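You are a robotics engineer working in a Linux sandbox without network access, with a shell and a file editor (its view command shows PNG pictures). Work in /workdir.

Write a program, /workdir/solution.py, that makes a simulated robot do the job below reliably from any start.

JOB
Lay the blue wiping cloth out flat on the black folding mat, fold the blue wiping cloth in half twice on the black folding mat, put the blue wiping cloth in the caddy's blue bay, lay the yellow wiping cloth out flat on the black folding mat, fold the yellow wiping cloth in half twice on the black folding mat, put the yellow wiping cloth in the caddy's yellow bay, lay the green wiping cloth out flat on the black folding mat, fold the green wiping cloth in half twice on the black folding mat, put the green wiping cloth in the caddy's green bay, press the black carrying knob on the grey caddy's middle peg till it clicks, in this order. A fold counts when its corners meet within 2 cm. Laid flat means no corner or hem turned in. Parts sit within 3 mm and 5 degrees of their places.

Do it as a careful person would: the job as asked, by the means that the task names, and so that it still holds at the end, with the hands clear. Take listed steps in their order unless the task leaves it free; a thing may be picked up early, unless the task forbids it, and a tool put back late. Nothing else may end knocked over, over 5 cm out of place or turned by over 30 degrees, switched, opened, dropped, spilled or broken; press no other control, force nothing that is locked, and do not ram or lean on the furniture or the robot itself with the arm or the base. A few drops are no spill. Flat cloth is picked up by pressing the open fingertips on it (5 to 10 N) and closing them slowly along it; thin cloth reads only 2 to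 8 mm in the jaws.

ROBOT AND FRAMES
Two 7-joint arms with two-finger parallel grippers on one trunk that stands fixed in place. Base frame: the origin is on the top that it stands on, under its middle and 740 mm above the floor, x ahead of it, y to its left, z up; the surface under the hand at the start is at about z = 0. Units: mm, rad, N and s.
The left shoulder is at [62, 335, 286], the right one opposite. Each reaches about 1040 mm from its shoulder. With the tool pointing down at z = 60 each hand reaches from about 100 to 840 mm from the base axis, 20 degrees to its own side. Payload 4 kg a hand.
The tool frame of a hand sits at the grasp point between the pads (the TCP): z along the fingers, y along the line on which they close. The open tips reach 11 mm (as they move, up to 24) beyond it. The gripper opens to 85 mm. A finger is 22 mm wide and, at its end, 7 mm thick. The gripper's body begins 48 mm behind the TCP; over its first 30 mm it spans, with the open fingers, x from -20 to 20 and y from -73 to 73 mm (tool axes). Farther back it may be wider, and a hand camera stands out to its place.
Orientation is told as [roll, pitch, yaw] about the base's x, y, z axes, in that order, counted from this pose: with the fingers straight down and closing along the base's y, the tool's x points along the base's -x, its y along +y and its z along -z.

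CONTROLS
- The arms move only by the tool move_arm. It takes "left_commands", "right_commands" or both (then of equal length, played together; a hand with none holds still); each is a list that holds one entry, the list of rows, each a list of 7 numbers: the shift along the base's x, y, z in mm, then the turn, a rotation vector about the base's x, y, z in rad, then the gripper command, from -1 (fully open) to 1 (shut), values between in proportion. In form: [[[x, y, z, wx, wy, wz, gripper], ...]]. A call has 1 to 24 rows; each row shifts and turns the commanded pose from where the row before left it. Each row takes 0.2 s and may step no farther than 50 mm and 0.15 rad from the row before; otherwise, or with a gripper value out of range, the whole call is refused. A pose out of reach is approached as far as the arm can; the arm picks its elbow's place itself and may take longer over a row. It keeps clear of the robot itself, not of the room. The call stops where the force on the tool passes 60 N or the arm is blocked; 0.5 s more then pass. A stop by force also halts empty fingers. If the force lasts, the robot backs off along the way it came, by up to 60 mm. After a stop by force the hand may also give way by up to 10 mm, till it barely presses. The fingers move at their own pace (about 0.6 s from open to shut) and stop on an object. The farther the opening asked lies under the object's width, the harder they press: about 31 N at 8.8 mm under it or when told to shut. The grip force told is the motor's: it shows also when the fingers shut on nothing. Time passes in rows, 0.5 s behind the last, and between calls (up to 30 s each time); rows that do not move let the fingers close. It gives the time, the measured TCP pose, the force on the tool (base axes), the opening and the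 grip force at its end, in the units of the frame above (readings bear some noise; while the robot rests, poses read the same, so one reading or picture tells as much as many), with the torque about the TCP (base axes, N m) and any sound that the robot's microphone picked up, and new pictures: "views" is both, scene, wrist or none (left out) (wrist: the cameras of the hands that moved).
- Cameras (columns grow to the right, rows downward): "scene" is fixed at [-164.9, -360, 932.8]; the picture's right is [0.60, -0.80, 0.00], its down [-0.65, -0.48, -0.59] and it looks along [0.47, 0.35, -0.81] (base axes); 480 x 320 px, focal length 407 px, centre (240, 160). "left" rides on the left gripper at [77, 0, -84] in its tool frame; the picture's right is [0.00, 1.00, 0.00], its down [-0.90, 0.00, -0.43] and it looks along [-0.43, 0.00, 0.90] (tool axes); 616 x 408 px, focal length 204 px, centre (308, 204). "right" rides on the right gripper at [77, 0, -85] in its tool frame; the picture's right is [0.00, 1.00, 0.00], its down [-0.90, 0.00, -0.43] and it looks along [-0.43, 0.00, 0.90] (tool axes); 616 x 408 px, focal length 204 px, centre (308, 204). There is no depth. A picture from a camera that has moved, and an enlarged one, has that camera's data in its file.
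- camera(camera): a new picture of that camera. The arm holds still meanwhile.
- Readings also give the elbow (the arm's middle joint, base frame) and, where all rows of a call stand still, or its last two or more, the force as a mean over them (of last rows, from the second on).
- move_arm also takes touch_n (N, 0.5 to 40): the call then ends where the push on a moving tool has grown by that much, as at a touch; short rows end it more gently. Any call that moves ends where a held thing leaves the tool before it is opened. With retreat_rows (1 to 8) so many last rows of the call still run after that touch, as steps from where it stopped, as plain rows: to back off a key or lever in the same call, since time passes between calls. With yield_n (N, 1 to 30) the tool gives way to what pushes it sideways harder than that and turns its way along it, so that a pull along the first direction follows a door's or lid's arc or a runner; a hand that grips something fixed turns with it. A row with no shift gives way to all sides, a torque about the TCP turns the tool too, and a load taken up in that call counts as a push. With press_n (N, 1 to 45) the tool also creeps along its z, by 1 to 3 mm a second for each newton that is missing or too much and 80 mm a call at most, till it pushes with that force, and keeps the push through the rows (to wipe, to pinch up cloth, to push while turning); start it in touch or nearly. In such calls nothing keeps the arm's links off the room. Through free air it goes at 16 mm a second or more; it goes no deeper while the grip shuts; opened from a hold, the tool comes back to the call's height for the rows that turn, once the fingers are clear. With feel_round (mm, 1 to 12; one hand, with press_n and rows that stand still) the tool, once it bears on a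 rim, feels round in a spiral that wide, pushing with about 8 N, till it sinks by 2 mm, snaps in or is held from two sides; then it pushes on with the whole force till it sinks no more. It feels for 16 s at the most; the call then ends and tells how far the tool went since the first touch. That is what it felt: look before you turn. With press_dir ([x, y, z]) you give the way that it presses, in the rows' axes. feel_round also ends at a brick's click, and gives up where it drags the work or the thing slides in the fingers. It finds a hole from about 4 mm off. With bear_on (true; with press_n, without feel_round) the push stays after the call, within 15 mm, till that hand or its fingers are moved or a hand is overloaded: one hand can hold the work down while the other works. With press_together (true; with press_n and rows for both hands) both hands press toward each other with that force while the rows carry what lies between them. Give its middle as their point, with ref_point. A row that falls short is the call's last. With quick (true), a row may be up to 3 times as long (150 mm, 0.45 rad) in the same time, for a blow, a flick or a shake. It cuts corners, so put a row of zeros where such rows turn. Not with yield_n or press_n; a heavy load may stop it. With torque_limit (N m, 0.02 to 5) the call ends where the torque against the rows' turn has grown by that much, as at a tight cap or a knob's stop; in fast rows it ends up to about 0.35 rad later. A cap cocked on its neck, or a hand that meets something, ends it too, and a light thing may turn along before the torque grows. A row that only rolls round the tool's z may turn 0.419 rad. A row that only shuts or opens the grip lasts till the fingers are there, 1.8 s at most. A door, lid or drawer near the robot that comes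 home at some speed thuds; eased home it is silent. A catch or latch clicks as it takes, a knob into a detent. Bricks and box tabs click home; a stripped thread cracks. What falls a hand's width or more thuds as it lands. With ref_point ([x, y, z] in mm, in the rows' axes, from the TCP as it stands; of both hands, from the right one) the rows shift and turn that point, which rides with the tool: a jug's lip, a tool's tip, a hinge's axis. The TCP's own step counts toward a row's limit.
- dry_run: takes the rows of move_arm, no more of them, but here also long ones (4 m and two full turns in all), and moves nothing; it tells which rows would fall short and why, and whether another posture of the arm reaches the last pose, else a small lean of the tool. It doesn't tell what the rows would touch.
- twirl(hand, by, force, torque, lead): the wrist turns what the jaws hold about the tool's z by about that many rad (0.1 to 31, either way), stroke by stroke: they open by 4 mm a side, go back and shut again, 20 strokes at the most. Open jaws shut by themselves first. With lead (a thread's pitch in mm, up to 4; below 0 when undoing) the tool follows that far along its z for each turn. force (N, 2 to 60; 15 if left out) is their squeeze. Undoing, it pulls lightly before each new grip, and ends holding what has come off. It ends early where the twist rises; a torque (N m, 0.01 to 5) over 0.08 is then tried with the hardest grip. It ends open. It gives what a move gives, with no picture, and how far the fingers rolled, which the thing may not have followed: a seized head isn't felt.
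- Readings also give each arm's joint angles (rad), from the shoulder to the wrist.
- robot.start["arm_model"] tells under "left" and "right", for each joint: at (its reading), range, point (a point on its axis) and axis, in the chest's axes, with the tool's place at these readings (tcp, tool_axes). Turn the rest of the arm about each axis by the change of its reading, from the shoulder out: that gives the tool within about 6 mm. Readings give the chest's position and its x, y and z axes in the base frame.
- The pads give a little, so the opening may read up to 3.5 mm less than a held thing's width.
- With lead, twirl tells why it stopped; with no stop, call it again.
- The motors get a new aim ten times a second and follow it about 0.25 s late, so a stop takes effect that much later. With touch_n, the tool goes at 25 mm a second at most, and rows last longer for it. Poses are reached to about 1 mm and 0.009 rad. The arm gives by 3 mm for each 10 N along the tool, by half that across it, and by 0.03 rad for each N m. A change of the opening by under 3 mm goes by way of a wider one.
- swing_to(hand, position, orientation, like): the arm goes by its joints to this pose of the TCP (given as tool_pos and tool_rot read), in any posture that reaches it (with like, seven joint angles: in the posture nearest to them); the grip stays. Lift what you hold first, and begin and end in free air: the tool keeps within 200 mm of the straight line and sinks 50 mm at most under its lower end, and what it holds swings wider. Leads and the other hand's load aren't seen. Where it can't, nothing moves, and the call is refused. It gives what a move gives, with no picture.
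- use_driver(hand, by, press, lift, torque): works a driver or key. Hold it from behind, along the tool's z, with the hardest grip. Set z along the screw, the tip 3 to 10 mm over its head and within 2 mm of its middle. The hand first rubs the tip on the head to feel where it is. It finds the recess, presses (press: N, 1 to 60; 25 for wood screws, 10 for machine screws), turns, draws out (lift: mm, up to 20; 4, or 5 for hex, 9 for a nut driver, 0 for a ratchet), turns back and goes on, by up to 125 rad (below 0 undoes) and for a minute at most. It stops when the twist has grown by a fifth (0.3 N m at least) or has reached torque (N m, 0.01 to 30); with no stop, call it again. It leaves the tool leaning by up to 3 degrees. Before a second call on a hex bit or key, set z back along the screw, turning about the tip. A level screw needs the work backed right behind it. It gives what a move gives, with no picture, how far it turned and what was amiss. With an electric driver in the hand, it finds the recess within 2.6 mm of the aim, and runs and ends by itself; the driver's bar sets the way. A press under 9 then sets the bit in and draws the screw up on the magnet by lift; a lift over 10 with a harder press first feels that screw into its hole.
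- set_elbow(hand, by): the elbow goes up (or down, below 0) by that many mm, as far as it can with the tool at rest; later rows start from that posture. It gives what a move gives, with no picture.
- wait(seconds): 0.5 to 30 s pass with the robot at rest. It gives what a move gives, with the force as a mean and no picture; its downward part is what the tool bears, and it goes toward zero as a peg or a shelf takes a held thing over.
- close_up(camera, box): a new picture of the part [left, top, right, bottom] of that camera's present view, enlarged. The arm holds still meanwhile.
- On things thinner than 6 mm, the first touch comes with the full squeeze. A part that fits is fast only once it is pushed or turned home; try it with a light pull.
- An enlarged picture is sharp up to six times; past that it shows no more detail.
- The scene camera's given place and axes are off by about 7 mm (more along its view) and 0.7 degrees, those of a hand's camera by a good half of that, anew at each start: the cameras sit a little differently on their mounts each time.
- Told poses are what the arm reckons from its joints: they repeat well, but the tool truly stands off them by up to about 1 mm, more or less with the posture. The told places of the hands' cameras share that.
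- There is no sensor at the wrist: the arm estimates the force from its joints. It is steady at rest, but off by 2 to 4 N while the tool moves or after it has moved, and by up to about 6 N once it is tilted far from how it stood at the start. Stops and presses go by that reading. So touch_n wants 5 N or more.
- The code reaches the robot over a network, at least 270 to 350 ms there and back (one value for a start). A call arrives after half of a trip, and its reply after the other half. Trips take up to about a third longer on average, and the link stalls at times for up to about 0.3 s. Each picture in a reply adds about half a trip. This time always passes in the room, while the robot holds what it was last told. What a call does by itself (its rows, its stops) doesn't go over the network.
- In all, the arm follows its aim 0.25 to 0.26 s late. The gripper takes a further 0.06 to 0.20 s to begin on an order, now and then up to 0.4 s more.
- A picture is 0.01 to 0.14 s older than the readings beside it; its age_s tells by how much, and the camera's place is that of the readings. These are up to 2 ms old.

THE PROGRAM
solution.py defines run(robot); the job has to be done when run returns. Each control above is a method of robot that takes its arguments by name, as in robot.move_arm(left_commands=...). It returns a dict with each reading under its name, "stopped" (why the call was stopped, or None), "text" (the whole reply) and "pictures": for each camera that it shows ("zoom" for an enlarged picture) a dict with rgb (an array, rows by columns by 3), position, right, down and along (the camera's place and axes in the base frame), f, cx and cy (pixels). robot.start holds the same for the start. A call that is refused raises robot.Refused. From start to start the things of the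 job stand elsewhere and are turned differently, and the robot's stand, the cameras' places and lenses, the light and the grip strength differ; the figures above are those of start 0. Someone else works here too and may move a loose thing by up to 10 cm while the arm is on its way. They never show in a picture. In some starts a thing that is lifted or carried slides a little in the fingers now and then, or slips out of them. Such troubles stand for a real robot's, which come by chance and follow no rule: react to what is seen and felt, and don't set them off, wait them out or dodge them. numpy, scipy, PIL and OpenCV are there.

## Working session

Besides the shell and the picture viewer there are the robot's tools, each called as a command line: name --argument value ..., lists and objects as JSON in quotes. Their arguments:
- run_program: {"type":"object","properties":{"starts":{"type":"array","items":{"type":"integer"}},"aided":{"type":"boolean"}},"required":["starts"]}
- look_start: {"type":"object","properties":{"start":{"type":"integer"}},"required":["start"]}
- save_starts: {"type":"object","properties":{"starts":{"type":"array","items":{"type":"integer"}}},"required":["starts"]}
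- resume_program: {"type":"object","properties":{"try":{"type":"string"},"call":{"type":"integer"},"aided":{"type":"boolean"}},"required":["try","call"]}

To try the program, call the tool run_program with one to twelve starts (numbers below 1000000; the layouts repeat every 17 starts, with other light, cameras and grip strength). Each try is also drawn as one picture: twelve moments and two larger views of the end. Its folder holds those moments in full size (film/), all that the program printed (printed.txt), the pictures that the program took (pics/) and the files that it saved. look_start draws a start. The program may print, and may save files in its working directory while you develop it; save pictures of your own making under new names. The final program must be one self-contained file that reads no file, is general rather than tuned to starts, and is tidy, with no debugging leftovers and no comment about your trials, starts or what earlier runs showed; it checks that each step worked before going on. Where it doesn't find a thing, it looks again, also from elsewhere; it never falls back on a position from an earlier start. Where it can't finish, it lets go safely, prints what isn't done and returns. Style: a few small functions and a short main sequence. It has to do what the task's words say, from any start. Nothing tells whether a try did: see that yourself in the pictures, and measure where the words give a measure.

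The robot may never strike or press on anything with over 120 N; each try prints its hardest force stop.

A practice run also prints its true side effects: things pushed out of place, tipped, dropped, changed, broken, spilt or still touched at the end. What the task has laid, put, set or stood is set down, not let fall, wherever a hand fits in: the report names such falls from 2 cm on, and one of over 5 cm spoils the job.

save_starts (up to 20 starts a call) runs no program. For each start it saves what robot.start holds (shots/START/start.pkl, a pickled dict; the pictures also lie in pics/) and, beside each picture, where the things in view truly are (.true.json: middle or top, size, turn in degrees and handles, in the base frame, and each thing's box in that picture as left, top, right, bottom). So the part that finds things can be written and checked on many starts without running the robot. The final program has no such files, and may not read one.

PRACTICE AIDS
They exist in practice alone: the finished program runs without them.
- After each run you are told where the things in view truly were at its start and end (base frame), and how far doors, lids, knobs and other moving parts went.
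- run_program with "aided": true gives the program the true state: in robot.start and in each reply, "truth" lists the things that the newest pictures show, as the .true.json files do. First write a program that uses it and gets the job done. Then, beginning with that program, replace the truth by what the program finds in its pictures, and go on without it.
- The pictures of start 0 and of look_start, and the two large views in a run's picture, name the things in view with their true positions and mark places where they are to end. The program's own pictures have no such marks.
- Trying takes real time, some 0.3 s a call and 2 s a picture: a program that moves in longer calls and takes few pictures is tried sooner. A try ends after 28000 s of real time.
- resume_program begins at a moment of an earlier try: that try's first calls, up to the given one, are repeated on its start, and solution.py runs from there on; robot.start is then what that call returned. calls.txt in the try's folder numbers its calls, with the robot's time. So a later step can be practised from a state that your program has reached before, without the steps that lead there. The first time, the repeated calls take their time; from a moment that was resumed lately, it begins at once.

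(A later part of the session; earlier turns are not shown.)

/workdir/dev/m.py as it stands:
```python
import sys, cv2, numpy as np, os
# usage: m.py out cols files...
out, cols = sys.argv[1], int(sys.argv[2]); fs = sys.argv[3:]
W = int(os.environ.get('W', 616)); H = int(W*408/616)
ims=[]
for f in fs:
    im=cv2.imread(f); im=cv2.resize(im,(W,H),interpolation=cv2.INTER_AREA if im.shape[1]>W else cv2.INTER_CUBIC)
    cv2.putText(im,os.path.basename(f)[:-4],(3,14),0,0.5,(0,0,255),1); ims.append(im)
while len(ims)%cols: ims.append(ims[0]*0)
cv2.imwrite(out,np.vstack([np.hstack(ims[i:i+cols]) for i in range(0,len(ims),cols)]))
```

run_program --starts '[1,2,3,4,6,8,9,11,13,16]' --aided true

```text
start 1: the program ran to its end; ended at 212 s after 97 calls; force stops 0; side effects: wc yellow is still touched; picture: runs/012_start1/film.png
truly, at the start (base frame, mm): blue wiping cloth middle [320.0, -89.0, 16.0], its own corners [[371.0, 7.0, 3.0], [373.0, -112.0, 3.0], [341.0, -197.0, 3.0], [272.0, -44.0, 3.0]], 39% lying open; black folding mat top [360.0, -95.0, 2.0], turned -90.0 degrees; caddy's blue bay top [278.0, 165.0, 4.0], turned -90.0 degrees; yellow wiping cloth middle [267.0, -334.0, 15.0], its own corners [[207.0, -348.0, 19.0], [225.0, -423.0, 1.0], [404.0, -295.0, 3.0], [227.0, -215.0, 5.0]], 47% lying open; caddy's yellow bay top [278.0, 330.0, 4.0], turned -90.0 degrees; green wiping cloth middle [524.0, -372.0, 15.0], its own corners [[413.0, -299.0, 1.0], [554.0, -318.0, 1.0], [620.0, -348.0, 1.0], [540.0, -496.0, 4.0]], 41% lying open; caddy's green bay top [443.0, 165.0, 4.0], turned -90.0 degrees; black carrying knob middle [480.0, 316.0, 29.0], turned -41.0 degrees; hand paste tin middle [670.0, -260.0, 30.0], turned -90.0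 degrees; glove box middle [670.0, 140.0, 30.0], turned -93.0 degrees; grey caddy middle [360.0, 248.0, 27.0], turned -90.0 degrees; swab box middle [670.0, -70.0, 23.0], turned -91.0 degrees; hairnet box middle [670.0, -460.0, 35.0], turned -87.0 degrees
truly, at the end (base frame, mm): blue wiping cloth middle [264.0, 189.0, 30.0], its own corners [[254.0, 194.0, 12.0], [329.0, 188.0, 15.0], [233.0, 138.0, 5.0], [232.0, 169.0, 8.0]], 24% lying open; black folding mat top [360.0, -95.0, 2.0], turned -90.0 degrees; caddy's blue bay top [269.0, 176.0, 4.0], turned -92.0 degrees; yellow wiping cloth middle [328.0, 41.0, 46.0], its own corners [[307.0, 65.0, 2.0], [385.0, 4.0, 3.0], [405.0, 50.0, 185.0], [292.0, -28.0, 5.0]], 30% lying open; caddy's yellow bay top [274.0, 341.0, 4.0], turned -92.0 degrees; green wiping cloth middle [333.0, -190.0, 16.0], its own corners [[240.0, -251.0, 1.0], [303.0, -136.0, 3.0], [322.0, -265.0, 16.0], [461.0, -200.0, 7.0]], 33% lying open; caddy's green bay top [434.0, 171.0, 4.0], turned -92.0 degrees; black carrying knob middle [476.0, 320.0, 29.0], turned -43.0 degrees; grey caddy middle [354.0, 256.0, 27.0], turned -92.0 degrees; hand paste tin middle [670.0, -260.0, 30.0], turned -90.0 degrees; glove box middle [670.0, 140.0, 30.0], turned -93.0 degrees; swab box middle [670.0, -70.0, 23.0], turned -91.0 degrees; hairnet box middle [670.0, -460.0, 35.0], turned -87.0 degrees

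start 2: the program ran to its end; ended at 231 s after 98 calls; force stops 0; side effects: none; picture: runs/012_start2/film.png
truly, at the start (base frame, mm): blue wiping cloth middle [280.0, -46.0, 16.0], its own corners [[321.0, 49.0, 3.0], [348.0, -71.0, 3.0], [271.0, -175.0, 3.0], [228.0, -1.0, 3.0]], 44% lying open; black folding mat top [310.0, -95.0, 2.0], turned -90.0 degrees; caddy's blue bay top [228.0, 165.0, 4.0], turned -90.0 degrees; yellow wiping cloth middle [206.0, -341.0, 14.0], its own corners [[164.0, -367.0, 1.0], [208.0, -448.0, 1.0], [286.0, -234.0, 3.0], [117.0, -258.0, 1.0]], 42% lying open; caddy's yellow bay top [228.0, 330.0, 4.0], turned -90.0 degrees; green wiping cloth middle [438.0, -369.0, 21.0], its own corners [[358.0, -324.0, 1.0], [479.0, -340.0, 1.0], [525.0, -390.0, 1.0], [451.0, -471.0, 9.0]], 28% lying open; caddy's green bay top [393.0, 165.0, 4.0], turned -90.0 degrees; black carrying knob middle [403.0, 284.0, 29.0], turned 61.0 degrees; hairnet box middle [620.0, -460.0, 35.0], turned -87.0 degrees; hand paste tin middle [620.0, -260.0, 30.0], turned -90.0 degrees; glove box middle [620.0, 140.0, 30.0], turned -93.0 degrees; swab box middle [620.0, -70.0, 23.0], turned -91.0 degrees; grey caddy middle [310.0, 248.0, 27.0], turned -90.0 degrees
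truly, at the end (base frame, mm): blue wiping cloth middle [229.0, 171.0, 28.0], its own corners [[243.0, 223.0, 5.0], [256.0, 129.0, 5.0], [202.0, 100.0, 5.0], [168.0, 192.0, 5.0]], 23% lying open; black folding mat top [310.0, -95.0, 2.0], turned -90.0 degrees; caddy's blue bay top [228.0, 165.0, 4.0], turned -90.0 degrees; yellow wiping cloth middle [258.0, 273.0, 39.0], its own corners [[262.0, 272.0, 5.0], [269.0, 296.0, 35.0], [302.0, 343.0, 5.0], [184.0, 314.0, 5.0]], 21% lying open; green wiping cloth middle [380.0, -56.0, 11.0], its own corners [[404.0, -12.0, 38.0], [339.0, 1.0, 5.0], [241.0, -87.0, 9.0], [372.0, -176.0, 18.0]], 46% lying open; caddy's green bay top [393.0, 165.0, 4.0], turned -90.0 degrees; black carrying knob middle [403.0, 284.0, 29.0], turned 61.0 degrees; grey caddy middle [310.0, 248.0, 27.0], turned -90.0 degrees; glove box middle [620.0, 140.0, 30.0], turned -93.0 degrees; swab box middle [620.0, -70.0, 23.0], turned -91.0 degrees; hand paste tin middle [620.0, -260.0, 30.0], turned -90.0 degrees

start 3: the program ran to its end; ended at 210 s after 96 calls; force stops 0; side effects: none; picture: runs/012_start3/film.png
truly, at the start (base frame, mm): blue wiping cloth middle [322.0, -119.0, 16.0], its own corners [[384.0, -26.0, 3.0], [365.0, -140.0, 3.0], [355.0, -238.0, 11.0], [269.0, -97.0, 3.0]], 41% lying open; black folding mat top [360.0, -95.0, 2.0], turned -90.0 degrees; caddy's blue bay top [278.0, 165.0, 4.0], turned -90.0 degrees; yellow wiping cloth middle [280.0, -384.0, 17.0], its own corners [[225.0, -385.0, 19.0], [236.0, -473.0, 1.0], [383.0, -318.0, 1.0], [223.0, -278.0, 1.0]], 41% lying open; caddy's yellow bay top [278.0, 330.0, 4.0], turned -90.0 degrees; green wiping cloth middle [486.0, -381.0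, 21.0], its own corners [[454.0, -296.0, 1.0], [549.0, -347.0, 1.0], [562.0, -432.0, 1.0], [461.0, -483.0, 9.0]], 29% lying open; caddy's green bay top [443.0, 165.0, 4.0], turned -90.0 degrees; black carrying knob middle [442.0, 233.0, 29.0], turned 84.0 degrees; glove box middle [670.0, 140.0, 30.0], turned -93.0 degrees; swab box middle [670.0, -70.0, 23.0], turned -91.0 degrees; hand paste tin middle [670.0, -260.0, 30.0], turned -90.0 degrees; hairnet box middle [670.0, -460.0, 35.0], turned -87.0 degrees; grey caddy middle [360.0, 248.0, 27.0], turned -90.0 degrees
truly, at the end (base frame, mm): blue wiping cloth middle [277.0, 165.0, 29.0], its own corners [[324.0, 176.0, 11.0], [324.0, 148.0, 5.0], [233.0, 156.0, 5.0], [232.0, 158.0, 5.0]], 19% lying open; black folding mat top [360.0, -95.0, 2.0], turned -90.0 degrees; caddy's blue bay top [278.0, 165.0, 4.0], turned -90.0 degrees; yellow wiping cloth middle [313.0, 262.0, 36.0], its own corners [[235.0, 245.0, 15.0], [287.0, 214.0, 10.0], [340.0, 309.0, 19.0], [265.0, 266.0, 5.0]], 20% lying open; green wiping cloth middle [384.0, -85.0, 11.0], its own corners [[469.0, -4.0, 15.0], [329.0, -22.0, 3.0], [279.0, -171.0, 3.0], [450.0, -174.0, 29.0]], 52% lying open; caddy's green bay top [443.0, 165.0, 4.0], turned -90.0 degrees; black carrying knob middle [442.0, 233.0, 29.0], turned 84.0 degrees; grey caddy middle [360.0, 248.0, 27.0], turned -90.0 degrees; glove box middle [670.0, 140.0, 30.0], turned -93.0 degrees; swab box middle [670.0, -70.0, 23.0], turned -91.0 degrees; hand paste tin middle [670.0, -260.0, 30.0], turned -90.0 degrees

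start 4: the program ran to its end; ended at 217 s after 97 calls; force stops 0; side effects: none; picture: runs/012_start4/film.png
truly, at the start (base frame, mm): blue wiping cloth middle [321.0, -76.0, 17.0], its own corners [[392.0, 8.0, 3.0], [364.0, -102.0, 3.0], [343.0, -204.0, 13.0], [273.0, -27.0, 3.0]], 40% lying open; black folding mat top [360.0, -95.0, 2.0], turned -90.0 degrees; caddy's blue bay top [278.0, 165.0, 4.0], turned -90.0 degrees; yellow wiping cloth middle [217.0, -337.0, 19.0], its own corners [[188.0, -364.0, 1.0], [214.0, -433.0, 18.0], [307.0, -278.0, 1.0], [160.0, -270.0, 3.0]], 32% lying open; caddy's yellow bay top [278.0, 330.0, 4.0], turned -90.0 degrees; green wiping cloth middle [513.0, -357.0, 15.0], its own corners [[385.0, -339.0, 1.0], [531.0, -296.0, 1.0], [593.0, -326.0, 1.0], [586.0, -456.0, 8.0]], 40% lying open; caddy's green bay top [443.0, 165.0, 4.0], turned -90.0 degrees; black carrying knob middle [472.0, 371.0, 29.0], turned -171.0 degrees; hairnet box middle [670.0, -460.0, 35.0], turned -87.0 degrees; hand paste tin middle [670.0, -260.0, 30.0], turned -90.0 degrees; glove box middle [670.0, 140.0, 30.0], turned -93.0 degrees; swab box middle [670.0, -70.0, 23.0], turned -91.0 degrees; grey caddy middle [360.0, 248.0, 27.0], turned -90.0 degrees
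truly, at the end (base frame, mm): blue wiping cloth middle [278.0, 170.0, 27.0], its own corners [[286.0, 213.0, 5.0], [284.0, 193.0, 9.0], [279.0, 126.0, 5.0], [216.0, 144.0, 5.0]], 21% lying open; black folding mat top [360.0, -95.0, 2.0], turned -90.0 degrees; caddy's blue bay top [278.0, 165.0, 4.0], turned -90.0 degrees; yellow wiping cloth middle [282.0, 300.0, 29.0], its own corners [[344.0, 305.0, 5.0], [208.0, 258.0, 5.0], [262.0, 338.0, 5.0], [289.0, 257.0, 25.0]], 19% lying open; caddy's yellow bay top [278.0, 330.0, 4.0], turned -90.0 degrees; green wiping cloth middle [305.0, 2.0, 12.0], its own corners [[444.0, 13.0, 3.0], [303.0, -17.0, 5.0], [348.0, -47.0, 3.0], [241.0, 58.0, 12.0]], 32% lying open; caddy's green bay top [443.0, 165.0, 4.0], turned -90.0 degrees; black carrying knob middle [472.0, 371.0, 29.0], turned -171.0 degrees; grey caddy middle [360.0, 248.0, 27.0], turned -90.0 degrees; glove box middle [670.0, 140.0, 30.0], turned -93.0 degrees; swab box middle [670.0, -70.0, 23.0], turned -91.0 degrees; hand paste tin middle [670.0, -260.0, 30.0], turned -90.0 degrees

start 6: the program ran to its end; ended at 204 s after 96 calls; force stops 3, the hardest at 74 N; side effects: pressed on wallx- with the arm or base; picture: runs/012_start6/film.png
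truly, at the start (base frame, mm): blue wiping cloth middle [374.0, -57.0, 20.0], its own corners [[415.0, 31.0, 3.0], [406.0, -72.0, 3.0], [375.0, -175.0, 3.0], [318.0, -11.0, 22.0]], 32% lying open; black folding mat top [360.0, -95.0, 2.0], turned -90.0 degrees; caddy's blue bay top [278.0, 165.0, 4.0], turned -90.0 degrees; yellow wiping cloth middle [275.0, -389.0, 15.0], its own corners [[225.0, -398.0, 25.0], [237.0, -458.0, 1.0], [407.0, -368.0, 4.0], [226.0, -275.0, 5.0]], 43% lying open; caddy's yellow bay top [278.0, 330.0, 4.0], turned -90.0 degrees; green wiping cloth middle [492.0, -421.0, 14.0], its own corners [[391.0, -338.0, 1.0], [535.0, -395.0, 1.0], [592.0, -435.0, 1.0], [520.0, -530.0, 7.0]], 40% lying open; caddy's green bay top [443.0, 165.0, 4.0], turned -90.0 degrees; black carrying knob middle [474.0, 357.0, 29.0], turned -14.0 degrees; grey caddy middle [360.0, 248.0, 27.0], turned -90.0 degrees; glove box middle [670.0, 140.0, 30.0], turned -93.0 degrees; hand paste tin middle [670.0, -260.0, 30.0], turned -90.0 degrees; hairnet box middle [670.0, -460.0, 35.0], turned -87.0 degrees; swab box middle [670.0, -70.0, 23.0], turned -91.0 degrees
truly, at the end (base frame, mm): blue wiping cloth middle [296.0, 166.0, 31.0], its own corners [[304.0, 212.0, 5.0], [330.0, 161.0, 8.0], [300.0, 185.0, 5.0], [264.0, 116.0, 5.0]], 20% lying open; black folding mat top [360.0, -95.0, 2.0], turned -90.0 degrees; caddy's blue bay top [278.0, 165.0, 4.0], turned -90.0 degrees; yellow wiping cloth middle [275.0, 274.0, 41.0], its own corners [[272.0, 257.0, 35.0], [228.0, 272.0, 30.0], [335.0, 382.0, 13.0], [223.0, 263.0, 5.0]], 22% lying open; caddy's yellow bay top [278.0, 330.0, 4.0], turned -90.0 degrees; green wiping cloth middle [310.0, 303.0, 28.0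], its own corners [[307.0, 381.0, 5.0], [291.0, 308.0, 5.0], [236.0, 309.0, 6.0], [272.0, 296.0, 25.0]], 26% lying open; caddy's green bay top [443.0, 165.0, 4.0], turned -90.0 degrees; black carrying knob middle [474.0, 357.0, 29.0], turned -14.0 degrees; swab box middle [670.0, -70.0, 23.0], turned -91.0 degrees; hand paste tin middle [670.0, -260.0, 30.0], turned -90.0 degrees; glove box middle [670.0, 140.0, 30.0], turned -93.0 degrees; grey caddy middle [360.0, 248.0, 27.0], turned -90.0 degrees; hairnet box middle [670.0, -460.0, 35.0], turned -87.0 degrees

start 8: the program ran to its end; ended at 228 s after 96 calls; force stops 1, the hardest at 60 N; side effects: none; picture: runs/012_start8/film.png
truly, at the start (base frame, mm): blue wiping cloth middle [361.0, -55.0, 16.0], its own corners [[411.0, 36.0, 3.0], [421.0, -78.0, 3.0], [356.0, -182.0, 3.0], [312.0, -21.0, 3.0]], 44% lying open; black folding mat top [360.0, -95.0, 2.0], turned -90.0 degrees; caddy's blue bay top [278.0, 165.0, 4.0], turned -90.0 degrees; yellow wiping cloth middle [262.0, -342.0, 20.0], its own corners [[208.0, -341.0, 13.0], [224.0, -433.0, 9.0], [354.0, -282.0, 1.0], [231.0, -246.0, 1.0]], 35% lying open; green wiping cloth middle [489.0, -428.0, 15.0], its own corners [[395.0, -331.0, 2.0], [531.0, -386.0, 1.0], [581.0, -450.0, 1.0], [477.0, -552.0, 5.0]], 41% lying open; caddy's green bay top [443.0, 165.0, 4.0], turned -90.0 degrees; black carrying knob middle [510.0, 385.0, 29.0], turned -56.0 degrees; glove box middle [670.0, 140.0, 30.0], turned -93.0 degrees; hand paste tin middle [670.0, -260.0, 30.0], turned -90.0 degrees; swab box middle [670.0, -70.0, 23.0], turned -91.0 degrees; hairnet box middle [670.0, -460.0, 35.0], turned -87.0 degrees; grey caddy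 middle [360.0, 248.0, 27.0], turned -90.0 degrees
truly, at the end (base frame, mm): blue wiping cloth middle [271.0, 167.0, 27.0], its own corners [[245.0, 187.0, 5.0], [328.0, 174.0, 5.0], [262.0, 115.0, 5.0], [236.0, 171.0, 5.0]], 23% lying open; black folding mat top [360.0, -95.0, 2.0], turned -90.0 degrees; yellow wiping cloth middle [352.0, 85.0, 34.0], its own corners [[229.0, 55.0, 3.0], [358.0, 85.0, 7.0], [363.0, 164.0, 23.0], [403.0, 33.0, 19.0]], 30% lying open; caddy's yellow bay top [278.0, 330.0, 4.0], turned -90.0 degrees; green wiping cloth middle [386.0, -91.0, 11.0], its own corners [[442.0, 12.0, 12.0], [314.0, 27.0, 3.0], [314.0, -198.0, 3.0], [443.0, -183.0, 19.0]], 55% lying open; caddy's green bay top [443.0, 165.0, 4.0], turned -90.0 degrees; black carrying knob middle [510.0, 385.0, 29.0], turned -56.0 degrees; grey caddy middle [360.0, 248.0, 27.0], turned -90.0 degrees; glove box middle [670.0, 140.0, 30.0], turned -93.0 degrees; swab box middle [670.0, -70.0, 23.0], turned -91.0 degrees; hand paste tin middle [670.0, -260.0, 30.0], turned -90.0 degrees; hairnet box middle [670.0, -460.0, 35.0], turned -87.0 degrees

start 9: the program ran to its end; ended at 222 s after 96 calls; force stops 0; side effects: none; picture: runs/012_start9/film.png
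truly, at the start (base frame, mm): blue wiping cloth middle [348.0, -61.0, 18.0], its own corners [[416.0, 16.0, 3.0], [400.0, -90.0, 3.0], [339.0, -179.0, 9.0], [314.0, -16.0, 3.0]], 39% lying open; black folding mat top [360.0, -95.0, 2.0], turned -90.0 degrees; caddy's blue bay top [278.0, 165.0, 4.0], turned -90.0 degrees; yellow wiping cloth middle [266.0, -385.0, 14.0], its own corners [[183.0, -419.0, 16.0], [220.0, -466.0, 1.0], [388.0, -343.0, 1.0], [211.0, -273.0, 1.0]], 42% lying open; caddy's yellow bay top [278.0, 330.0, 4.0], turned -90.0 degrees; green wiping cloth middle [461.0, -359.0, 18.0], its own corners [[383.0, -287.0, 31.0], [505.0, -300.0, 1.0], [546.0, -341.0, 1.0], [501.0, -475.0, 5.0]], 34% lying open; caddy's green bay top [443.0, 165.0, 4.0], turned -90.0 degrees; black carrying knob middle [424.0, 351.0, 29.0], turned 86.0 degrees; hand paste tin middle [670.0, -260.0, 30.0], turned -90.0 degrees; grey caddy middle [360.0, 248.0, 27.0], turned -90.0 degrees; glove box middle [670.0, 140.0, 30.0], turned -93.0 degrees; hairnet box middle [670.0, -460.0, 35.0], turned -87.0 degrees; swab box middle [670.0, -70.0, 23.0], turned -91.0 degrees
truly, at the end (base frame, mm): blue wiping cloth middle [274.0, 181.0, 25.0], its own corners [[256.0, 193.0, 5.0], [356.0, 186.0, 18.0], [260.0, 129.0, 12.0], [242.0, 139.0, 5.0]], 21% lying open; black folding mat top [360.0, -95.0, 2.0], turned -90.0 degrees; caddy's blue bay top [278.0, 165.0, 4.0], turned -90.0 degrees; yellow wiping cloth middle [284.0, 295.0, 29.0], its own corners [[277.0, 250.0, 6.0], [231.0, 266.0, 5.0], [336.0, 372.0, 16.0], [287.0, 292.0, 12.0]], 22% lying open; caddy's yellow bay top [278.0, 330.0, 4.0], turned -90.0 degrees; green wiping cloth middle [403.0, -70.0, 4.0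], its own corners [[437.0, 53.0, 6.0], [288.0, 40.0, 3.0], [300.0, -203.0, 3.0], [451.0, -178.0, 4.0]], 80% lying open; caddy's green bay top [443.0, 165.0, 4.0], turned -90.0 degrees; black carrying knob middle [424.0, 351.0, 29.0], turned 86.0 degrees; grey caddy middle [360.0, 248.0, 27.0], turned -90.0 degrees; glove box middle [670.0, 140.0, 30.0], turned -93.0 degrees; swab box middle [670.0, -70.0, 23.0], turned -91.0 degrees; hand paste tin middle [670.0, -260.0, 30.0], turned -90.0 degrees

start 11: the program ran to its end; ended at 210 s after 96 calls; force stops 1, the hardest at 89 N; side effects: none; picture: runs/012_start11/film.png
truly, at the start (base frame, mm): blue wiping cloth middle [344.0, -61.0, 17.0], its own corners [[392.0, 33.0, 3.0], [395.0, -99.0, 4.0], [367.0, -183.0, 7.0], [296.0, -14.0, 3.0]], 40% lying open; black folding mat top [360.0, -95.0, 2.0], turned -90.0 degrees; caddy's blue bay top [278.0, 165.0, 4.0], turned -90.0 degrees; yellow wiping cloth middle [272.0, -370.0, 14.0], its own corners [[187.0, -371.0, 1.0], [208.0, -444.0, 1.0], [371.0, -325.0, 1.0], [228.0, -249.0, 5.0]], 46% lying open; caddy's yellow bay top [278.0, 330.0, 4.0], turned -90.0 degrees; green wiping cloth middle [501.0, -436.0, 15.0], its own corners [[388.0, -363.0, 1.0], [531.0, -388.0, 1.0], [592.0, -434.0, 1.0], [510.0, -556.0, 7.0]], 39% lying open; caddy's green bay top [443.0, 165.0, 4.0], turned -90.0 degrees; black carrying knob middle [423.0, 280.0, 29.0], turned -14.0 degrees; grey caddy middle [360.0, 248.0, 27.0], turned -90.0 degrees; glove box middle [670.0, 140.0, 30.0], turned -93.0 degrees; hairnet box middle [670.0, -460.0, 35.0], turned -87.0 degrees; hand paste tin middle [670.0, -260.0, 30.0], turned -90.0 degrees; swab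 box middle [670.0, -70.0, 23.0], turned -91.0 degrees
truly, at the end (base frame, mm): blue wiping cloth middle [263.0, 167.0, 28.0], its own corners [[287.0, 220.0, 5.0], [311.0, 240.0, 17.0], [260.0, 156.0, 5.0], [229.0, 143.0, 5.0]], 20% lying open; black folding mat top [360.0, -95.0, 2.0], turned -90.0 degrees; caddy's blue bay top [278.0, 165.0, 4.0], turned -90.0 degrees; yellow wiping cloth middle [284.0, 298.0, 32.0], its own corners [[233.0, 244.0, 5.0], [268.0, 290.0, 4.0], [341.0, 331.0, 23.0], [244.0, 286.0, 5.0]], 25% lying open; caddy's yellow bay top [278.0, 330.0, 4.0], turned -90.0 degrees; green wiping cloth middle [382.0, -98.0, 5.0], its own corners [[440.0, 5.0, 31.0], [277.0, 21.0, 4.0], [273.0, -223.0, 3.0], [438.0, -199.0, 14.0]], 77% lying open; caddy's green bay top [443.0, 165.0, 4.0], turned -90.0 degrees; black carrying knob middle [423.0, 280.0, 29.0], turned -14.0 degrees; grey caddy middle [360.0, 248.0, 27.0], turned -90.0 degrees; glove box middle [670.0, 140.0, 30.0], turned -93.0 degrees; swab box middle [670.0, -70.0, 23.0], turned -91.0 degrees; hand paste tin middle [670.0, -260.0, 30.0], turned -90.0 degrees

start 13: the program ran to its end; ended at 215 s after 96 calls; force stops 0; side effects: none; picture: runs/012_start13/film.png
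truly, at the start (base frame, mm): blue wiping cloth middle [366.0, -52.0, 18.0], its own corners [[398.0, 32.0, 3.0], [431.0, -91.0, 3.0], [403.0, -107.0, 13.0], [326.0, -14.0, 3.0]], 33% lying open; black folding mat top [360.0, -95.0, 2.0], turned -90.0 degrees; caddy's blue bay top [278.0, 165.0, 4.0], turned -90.0 degrees; yellow wiping cloth middle [261.0, -361.0, 15.0], its own corners [[202.0, -364.0, 15.0], [218.0, -454.0, 1.0], [342.0, -287.0, 1.0], [216.0, -246.0, 4.0]], 41% lying open; caddy's yellow bay top [278.0, 330.0, 4.0], turned -90.0 degrees; green wiping cloth middle [476.0, -349.0, 14.0], its own corners [[403.0, -265.0, 5.0], [513.0, -309.0, 1.0], [572.0, -333.0, 1.0], [498.0, -465.0, 6.0]], 37% lying open; caddy's green bay top [443.0, 165.0, 4.0], turned -90.0 degrees; black carrying knob middle [493.0, 373.0, 29.0], turned -53.0 degrees; hairnet box middle [670.0, -460.0, 35.0], turned -87.0 degrees; hand paste tin middle [670.0, -260.0, 30.0], turned -90.0 degrees; grey caddy middle [360.0, 248.0, 27.0], turned -90.0 degrees; swab box middle [670.0, -70.0, 23.0], turned -91.0 degrees; glove box middle [670.0, 140.0, 30.0], turned -93.0 degrees
truly, at the end (base frame, mm): blue wiping cloth middle [273.0, 171.0, 33.0], its own corners [[292.0, 215.0, 5.0], [300.0, 146.0, 5.0], [232.0, 156.0, 5.0], [223.0, 174.0, 5.0]], 23% lying open; black folding mat top [360.0, -95.0, 2.0], turned -90.0 degrees; caddy's blue bay top [278.0, 165.0, 4.0], turned -90.0 degrees; yellow wiping cloth middle [286.0, 290.0, 34.0], its own corners [[278.0, 276.0, 5.0], [225.0, 268.0, 5.0], [254.0, 311.0, 14.0], [270.0, 248.0, 51.0]], 17% lying open; caddy's yellow bay top [278.0, 330.0, 4.0], turned -90.0 degrees; green wiping cloth middle [339.0, -176.0, 14.0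], its own corners [[260.0, -262.0, 5.0], [337.0, -110.0, 3.0], [297.0, -230.0, 8.0], [468.0, -210.0, 3.0]], 42% lying open; caddy's green bay top [443.0, 165.0, 4.0], turned -90.0 degrees; black carrying knob middle [493.0, 373.0, 29.0], turned -53.0 degrees; grey caddy middle [360.0, 248.0, 27.0], turned -90.0 degrees; glove box middle [670.0, 140.0, 30.0], turned -93.0 degrees; swab box middle [670.0, -70.0, 23.0], turned -91.0 degrees; hand paste tin middle [670.0, -260.0, 30.0], turned -90.0 degrees

start 16: the program ran to its end; ended at 233 s after 97 calls; force stops 3, the hardest at 60 N; side effects: none; picture: runs/012_start16/film.png
truly, at the start (base frame, mm): blue wiping cloth middle [382.0, -69.0, 17.0], its own corners [[461.0, -6.0, 3.0], [442.0, -111.0, 3.0], [359.0, -199.0, 3.0], [341.0, -18.0, 3.0]], 43% lying open; black folding mat top [360.0, -95.0, 2.0], turned -90.0 degrees; caddy's blue bay top [278.0, 165.0, 4.0], turned -90.0 degrees; yellow wiping cloth middle [256.0, -346.0, 16.0], its own corners [[209.0, -352.0, 18.0], [220.0, -447.0, 1.0], [360.0, -290.0, 1.0], [189.0, -246.0, 3.0]], 41% lying open; caddy's yellow bay top [278.0, 330.0, 4.0], turned -90.0 degrees; green wiping cloth middle [494.0, -443.0, 16.0], its own corners [[365.0, -417.0, 2.0], [513.0, -388.0, 1.0], [582.0, -390.0, 1.0], [530.0, -519.0, 1.0]], 38% lying open; caddy's green bay top [443.0, 165.0, 4.0], turned -90.0 degrees; black carrying knob middle [377.0, 332.0, 29.0], turned 37.0 degrees; grey caddy middle [360.0, 248.0, 27.0], turned -90.0 degrees; hairnet box middle [670.0, -460.0, 35.0], turned -87.0 degrees; glove box middle [670.0, 140.0, 30.0], turned -93.0 degrees; hand paste tin middle [670.0, -260.0, 30.0], turned -90.0 degrees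; swab box middle [670.0, -70.0, 23.0], turned -91.0 degrees
truly, at the end (base frame, mm): blue wiping cloth middle [280.0, 165.0, 21.0], its own corners [[340.0, 180.0, 6.0], [220.0, 204.0, 9.0], [249.0, 111.0, 5.0], [295.0, 106.0, 5.0]], 25% lying open; black folding mat top [360.0, -95.0, 2.0], turned -90.0 degrees; caddy's blue bay top [278.0, 165.0, 4.0], turned -90.0 degrees; yellow wiping cloth middle [398.0, -5.0, 15.0], its own corners [[313.0, -43.0, 4.0], [337.0, 14.0, 3.0], [440.0, -27.0, 3.0], [368.0, 28.0, 10.0]], 29% lying open; caddy's yellow bay top [278.0, 330.0, 4.0], turned -90.0 degrees; green wiping cloth middle [387.0, -97.0, 10.0], its own corners [[445.0, -20.0, 59.0], [337.0, 23.0, 11.0], [244.0, -192.0, 3.0], [464.0, -189.0, 17.0]], 65% lying open; caddy's green bay top [443.0, 165.0, 4.0], turned -90.0 degrees; black carrying knob middle [377.0, 332.0, 29.0], turned 37.0 degrees; grey caddy middle [360.0, 248.0, 27.0], turned -90.0 degrees; glove box middle [670.0, 140.0, 30.0], turned -93.0 degrees; swab box middle [670.0, -70.0, 23.0], turned -91.0 degrees; hand paste tin middle [670.0, -260.0, 30.0], turned -90.0 degrees
```

```bash
cd /workdir; ls; ls runs | tail -20; cat dev/base.py; cat dev/e8.py
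```

```text
dev
pics
runs
shots
solution.py
start0
v
004_start10
004_start5
004_start7
005_start5
006_start5
007_start5
008_start5
009_start5
010_start5
011_start5
012_start1
012_start11
012_start13
012_start16
012_start2
012_start3
012_start4
012_start6
012_start8
012_start9
import time, pickle, json
import numpy as np, cv2
from scipy.spatial.transform import Rotation as Rot
R0 = np.diag([-1., 1., -1.])
SH = {'left': np.array([62., 335.]), 'right': np.array([62., -335.])}
SG = {'left': 1, 'right': -1}
HANDS=('left','right')
def gcmd(mm): return float(np.clip(1-2*mm/85.,-1,1))
def unit(v): v=np.asarray(v,float); return v/np.linalg.norm(v)
def ang(v): return float(np.arctan2(v[1],v[0]))
def dirv(a): return np.array([np.cos(a),np.sin(a)])
def frame(q):
    """q = x,y,z,yaw,leanx,leany,gap ; lean: fingers point toward this horizontal direction"""
    return Rot.from_rotvec([q[5],-q[4],0])*Rot.from_euler('z',q[3])
def yaw_in(h,p,yaw):
    az=ang(np.asarray(p[:2])-SH[h]); s=SG[h]
    return az+s*((s*(yaw-az))%(2*np.pi))
class Rig:
    def __init__(s, robot):
        s.robot = robot; s.last = robot.start; s.any=robot.start
        s.t0 = time.time(); s.log = []; s.f=open('log.txt','w'); s.n=0
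        s.q={}
        for h in HANDS:
            r=s.last; p=r[h+'_tool_pos']; R=Rot.from_euler('xyz',r[h+'_tool_rot'])
            z=R.apply([0,0,-1.]); a=np.arccos(min(1,-z[2])); l=z[:2]/max(np.linalg.norm(z[:2]),1e-9)*a
            yaw=(Rot.from_rotvec([l[1],-l[0],0]).inv()*R).as_rotvec()[2]
            est=ang(np.array(p[:2])-SH[h])+SG[h]*(np.pi-r[h+'_joint angles'][6])
            yaw+=2*np.pi*np.round((est-yaw)/2/np.pi)
            s.q[h]=np.array([*p,yaw,*l,0 if r[h+'_finger_force']>3 else r[h+'_opening']])
    def p(s,*a): print(*a,file=s.f,flush=True)
    def pos(s, h): return np.array(s.last[h+'_tool_pos'], float)
    def note(s, r, tag=''):
        s.n+=1; s.any=r
        if 'left_tool_pos' in r: s.last = r
        r2=dict(r); r2['pictures']={}
        for c,pic in (r.get('pictures') or {}).items():
            cv2.imwrite(f'c{s.n:03d}_{tag}.jpg',pic['rgb'][:,:,::-1],[1,95]); r2['pictures'][c]={k:v for k,v in pic.items() if k!='rgb'}
        s.log.append((s.n,tag, r2))
        return r
    def show(s, h):
        r = s.last
        s.p(f"#{s.n} [{time.time()-s.t0:.0f}] t={r['t']} {h[0]} p={r[h+'_tool_pos']} yaw={s.q[h][3]:.2f} F={r[h+'_contact_force']} o={r[h+'_opening']} ff={r[h+'_finger_force']} j7={r[h+'_joint angles'][6]} el={[int(x) for x in r[h+'_elbow']]} {(r['stopped'] or '')[:110]}")
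    def to(s,h,xy=None,z=None,yaw=None,lean=None,gap=None,base=None):
        q=(s.q[h] if base is None else base).copy()
        if xy is not None: q[:2]=xy[:2]
        if z is not None: q[2]=z
        if yaw is not None: q[3]=yaw
        if lean is not None: q[4:6]=lean
        if gap is not None: q[6]=gap
        return q
    def go(s, paths, step=45., n=None, **kw):
        """paths: hand -> list of poses (same number per hand)"""
        paths={h:([v] if isinstance(v,np.ndarray) and v.ndim==1 else list(v)) for h,v in paths.items()}
        seq={h:[] for h in paths}; prev={h:s.q[h] for h in paths}
        for i in range(len(next(iter(paths.values())))):
            m=n or 1
            for h in paths:
                d=paths[h][i]-prev[h]
                m=max(m,int(np.ceil(np.linalg.norm(d[:3])/step)),int(np.ceil((abs(d[3])+np.linalg.norm(d[4:6]))/(0.4 if kw.get('quick') else 0.135))))
            for h in paths:
                seq[h]+=[prev[h]+(paths[h][i]-prev[h])*k/m for k in range(1,m+1)]; prev[h]=paths[h][i]
        rows={}
        for h in paths:
            Q=[s.q[h]]+seq[h]
            rows[h]=[[*map(float,b[:3]-a[:3]),*map(float,(frame(b)*frame(a).inv()).as_rotvec()),gcmd(b[6])] for a,b in zip(Q,Q[1:])]
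        N=len(rows[h])
        for i in range(0,N,24):
            r = s.note(s.robot.move_arm(**{h+'_commands': [v[i:i+24]] for h,v in rows.items()}, **kw))
            for h in paths: s.q[h]=seq[h][min(N,i+24)-1].copy()
            if r['stopped']: break
        for h in paths:
            e=np.linalg.norm(s.q[h][:3]-s.pos(h))
            if e>8 and 'press_n' not in kw and not r['stopped']: s.p('SHORT',h,round(e),r[h+'_joint angles'])
            if r['stopped'] or 'press_n' in kw or e>5: s.q[h][:3]=s.pos(h)
            if 'press_n' in kw: s.q[h][2]-=0.3*kw['press_n']
            s.show(h)
        return r
    def cam(s, c, tag=''):
        return s.note(s.robot.camera(camera=c), tag+c[0])['pictures'][c]
    def zoom(s, c, box, tag=''):
        return s.note(s.robot.close_up(camera=c, box=[int(x) for x in box]), tag+c[0]+'z')['pictures']['zoom']
    def campose(s,c):
        if c=='scene': return s.scene
        R=Rot.from_euler('xyz',s.last[c+'_tool_rot']).as_matrix()@R0
        return dict(position=s.pos(c)+R@[77,0,-85],right=R@[0,1,0],down=R@[-.903,0,-.43],along=R@[-.43,0,.903],f=204,cx=308,cy=204)
    def zoomat(s,c,P,rad,tag=''):
        if c=='scene' and not hasattr(s,'scene'): s.scene=s.robot.start.get('pictures',{}).get('scene') or s.cam('scene')
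        k=s.campose(c); d=np.asarray(P,float)-k['position']; z=d@k['along']
        u=k['cx']+k['f']*(d@k['right'])/z; v=k['cy']+k['f']*(d@k['down'])/z; r=min(k['f']*rad/z,k['cy'])
        u=np.clip(u,1.5*r,2*k['cx']-1.5*r); v=np.clip(v,r,2*k['cy']-r)
        return s.zoom(c,[u-1.5*r,v-r,u+1.5*r,v+r],tag)
    def tr(s,name='blue',tag=''):
        for t in s.any.get('truth') or []:
            if t['name'].startswith(name):
                if 'own_corners' in t: s.p('   TRUTH',tag,[[int(x) for x in c] for c in t['own_corners']],t['lies_open'],'top',t['top_z'],t['centre'],{k:v for k,v in t.items() if k not in('name','centre','corners','own_corners','top_z','lies_open')})
                return t
    def save(s):
        pickle.dump(s.log, open('log.pkl','wb'))
def pick_yaw(g,h,p,u,pref=None):
    """closing line along u; returns feasible yaw nearest to pref"""
    pref=g.q[h][3] if pref is None else pref
    az=ang(np.asarray(p[:2])-SH[h])
    c=[yaw_in(h,p,ang(u)-np.pi/2+k*np.pi) for k in (0,1)]
    c=[y for y in c if 0.15<abs(y-az)<2*np.pi-0.15]
    return min(c,key=lambda y:abs(y-pref))
def pinch(g, spec, gap=40., z0=2., force=7, keep=0.):
    """spec: hand -> (xy of TCP, u inward, yaw)"""
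    g.go({h:[g.to(h,xy=p,z=max(g.q[h][2],110) if 0 else 110,yaw=y,lean=(0,0),gap=gap),g.to(h,xy=p,z=z0+27,yaw=y,lean=(0,0),gap=gap)] for h,(p,u,y) in spec.items()})
    g.go({h:g.q[h] for h in spec},n=3,press_n=force)
    g.go({h:[g.to(h,xy=g.q[h][:2]+u*(keep*gap/2+0.5),gap=0)] for h,(p,u,y) in spec.items()},n=8,press_n=force)
def swing(g,h,xy,z,yaw):
    az=ang(np.asarray(xy[:2])-SH[h]); s=SG[h]
    like=[-s*az,0.4,0,1.6,0,1.2,np.pi-s*(yaw-az)]
    try:
        g.note(g.robot.swing_to(hand=h,position=[float(xy[0]),float(xy[1]),float(z)],orientation=[0,0,float((yaw+np.pi)%(2*np.pi)-np.pi)],like=like))
        g.q[h][:6]=[xy[0],xy[1],z,yaw,0,0]; g.show(h); g.p('  joints',g.last[h+'_joint angles'])
    except g.robot.Refused as e: g.p('REFUSED',e)
def over(g,h,P,z=330,yaw=None,shift=0.):
    """pose with the camera straight above P"""
    yaw=SG[h]*np.pi/2 if yaw is None else yaw
    return g.to(h,xy=np.asarray(P[:2])+dirv(yaw)*(77-shift),z=z,yaw=yaw,lean=(0,0),gap=85)
def park(g,h,mat):
    return g.to(h,xy=(mat[0]+60,170 if h=='left' else -380),z=230,yaw=SG[h]*0.8,lean=(0,0),gap=85)
def view(g,mat,P,tag,name,rad=180,stereo=False):
    g.go({'left':park(g,'left',mat),'right':over(g,'right',P,shift=45)},quick=True,step=90)
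    g.zoomat('right',[*P[:2],0],rad,tag); g.tr(name,tag)
    if stereo:
        g.go({'right':g.to('right',xy=g.q['right'][:2]+[70,0])}); g.zoomat('right',[*P[:2],0],rad,tag+'B')
def pinch(g, spec, gap=46., z0=2., force=7, keep=1.):
    """spec: hand -> (xy of TCP, u inward, yaw)"""
    g.go({h:g.to(h,xy=p,z=110,yaw=y,lean=(0,0),gap=gap) for h,(p,u,y) in spec.items()},quick=True,step=80)
    g.go({h:g.to(h,z=z0+25) for h in spec},step=30)
    g.go({h:[g.q[h],g.to(h,xy=g.q[h][:2]+u*(keep*gap/4+1),gap=gap/2),g.to(h,xy=g.q[h][:2]+u*(keep*gap/2+2),gap=0)] for h,(p,u,y) in spec.items()},n=4,press_n=force)
def lay(g,mat,sx,half,drop,name):
    def P(x,z): return {h:g.to(h,xy=(x,mat[1]+SG[h]*half),z=z) for h in HANDS}
    x0=mat[0]-sx*120
    W=[P(x0-sx*30,drop+45),P(x0+sx*30,drop),P(x0+sx*(drop*0.7),drop*0.45+20),P(x0+sx*(drop-5),38)]
    g.go({h:[w[h] for w in W[:1]] for h in HANDS},step=30)
    g.go({h:[w[h] for w in W[1:]] for h in HANDS},step=28)
    g.go({h:[g.to(h,gap=45,z=39),g.to(h,gap=45,z=120)] for h in HANDS},n=4)
def grab(g,name,pairs):
    t=g.tr(name); C=np.array(t['own_corners']); m=np.array(t['centre']); spec={}
    for h,i in pairs.items():
        u=unit((m-C[i])[:2]) if (name,i)!=('blue',1) or t['lies_open']>0.7 else unit(unit((m-C[i])[:2])+unit((C[0]-C[i])[:2]))
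        p=C[i][:2]+u*18; spec[h]=(p,u,pick_yaw(g,h,p,u,SG[h]*1.2 if h=='right' and name!='blue' and len(pairs)==1 and g.q['left'][6]>0 else None))
    pinch(g,spec,gap=44)
    return {h:(spec[h][2],ang(spec[h][1])) for h in spec}
def turn_to(g,h,held,target):
    yaw,a=held; y=yaw+target-a
    az=ang(np.array([360,-95+SG[h]*90])-SH[h]); lo=az+SG[h]*0.3
    c=[lo+SG[h]*np.clip(SG[h]*(y+k*2*np.pi-lo),0,5.6) for k in (-1,0,1)]
    return min(c,key=lambda v:abs(v-yaw)+3*abs((v-y+np.pi)%(2*np.pi)-np.pi))
def run(robot):
    g = Rig(robot)
    try:
        mat=np.array(g.tr('black fold')['top'])
        swing(g,'left',(mat[0]+60,170),280,0.8); swing(g,'right',(mat[0]+60,-330),300,-1.57)
        for name,(a,b) in (('blue',(0,1)),('yellow',(3,2)),('green',(0,3))):
            g.cam('scene','x'); t=g.tr(name)
            view(g,mat,np.array(t['centre']) if t else np.array([mat[0]+130,-390]),name+'0',name,rad=140,stereo=True)
            if name!='blue':
                if name=='yellow': a,b=b,a
                grab(g,name,{'right':a})
                g.go({'right':[g.to('right',z=45),g.to('right',xy=(mat[0],0),z=40)]},step=35)
                g.go({'right':[g.to('right',gap=45,z=41),g.to('right',gap=45,z=120)]},n=4)
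                view(g,mat,np.array(g.tr(name)['centre']),name+'1',name,rad=160,stereo=True)
            g.go({'right':park(g,'right',mat)},quick=True,step=90)
            held=grab(g,name,{'left':a})
            g.go({'left':g.to('left',xy=g.q['left'][:2]+[0,60 if name=='blue' else 20],z=90 if name=='blue' else 50)})
            held.update(grab(g,name,{'right':b}))
            g.go({h:[g.to(h,z=150),g.to(h,xy=(mat[0],mat[1]+SG[h]*85),z=310,yaw=turn_to(g,h,held[h],-SG[h]*np.pi/2))] for h in HANDS}); g.tr(name,'up')
            g.go({h:g.to(h,xy=(mat[0],mat[1]+SG[h]*108)) for h in HANDS},step=4,touch_n=5); g.tr(name,'stretched')
            half=(g.q['left'][1]-g.q['right'][1])/2-3
            lay(g,mat,1,half,210,name)
            view(g,mat,mat,name+'laid',name,stereo=True)
            if name=='green': break
            m=np.array(g.tr(name)['centre']); u=np.array([0,1.])
            g.go({'right':park(g,'right',mat)},quick=True,step=90)
            pinch(g,{'left':(m[:2],u,0.)},gap=70,keep=0.3)
            bay=(mat[0]-82,165 if name=='blue' else 300)
            g.go({'left':[g.to('left',z=270),g.to('left',xy=bay,z=270,yaw=0.8),g.to('left',xy=bay,z=70,yaw=0.8),g.to('left',xy=bay,z=71,yaw=0.8,gap=40),g.to('left',xy=bay,z=72,yaw=0.8,gap=40),g.to('left',xy=bay,z=200,yaw=0.8,gap=40)]})
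    finally:
        g.save()
```

```bash
cd /workdir; W=380 python3 dev/m.py v/a.png 5 $(for s in 1 2 3 4 6 8 9 11 13 16; do ls runs/012_start$s/*bluelaidrz.jpg; done) $(for s in 1 2 3 4 6 8 9 11 13 16; do ls runs/012_start$s/*yellowlaidrz.jpg; done) $(for s in 1 2 3 4 6 8 9 11 13 16; do ls runs/012_start$s/*greenlaidrz.jpg; done); W=380 python3 dev/m.py v/b.png 5 $(for c in blue yellow green; do for s in 1 2 3 4 6 8 9 11 13 16; do ls runs/012_start$s/*${c}0rz.jpg; done; done)
```

```text
(no output)
```

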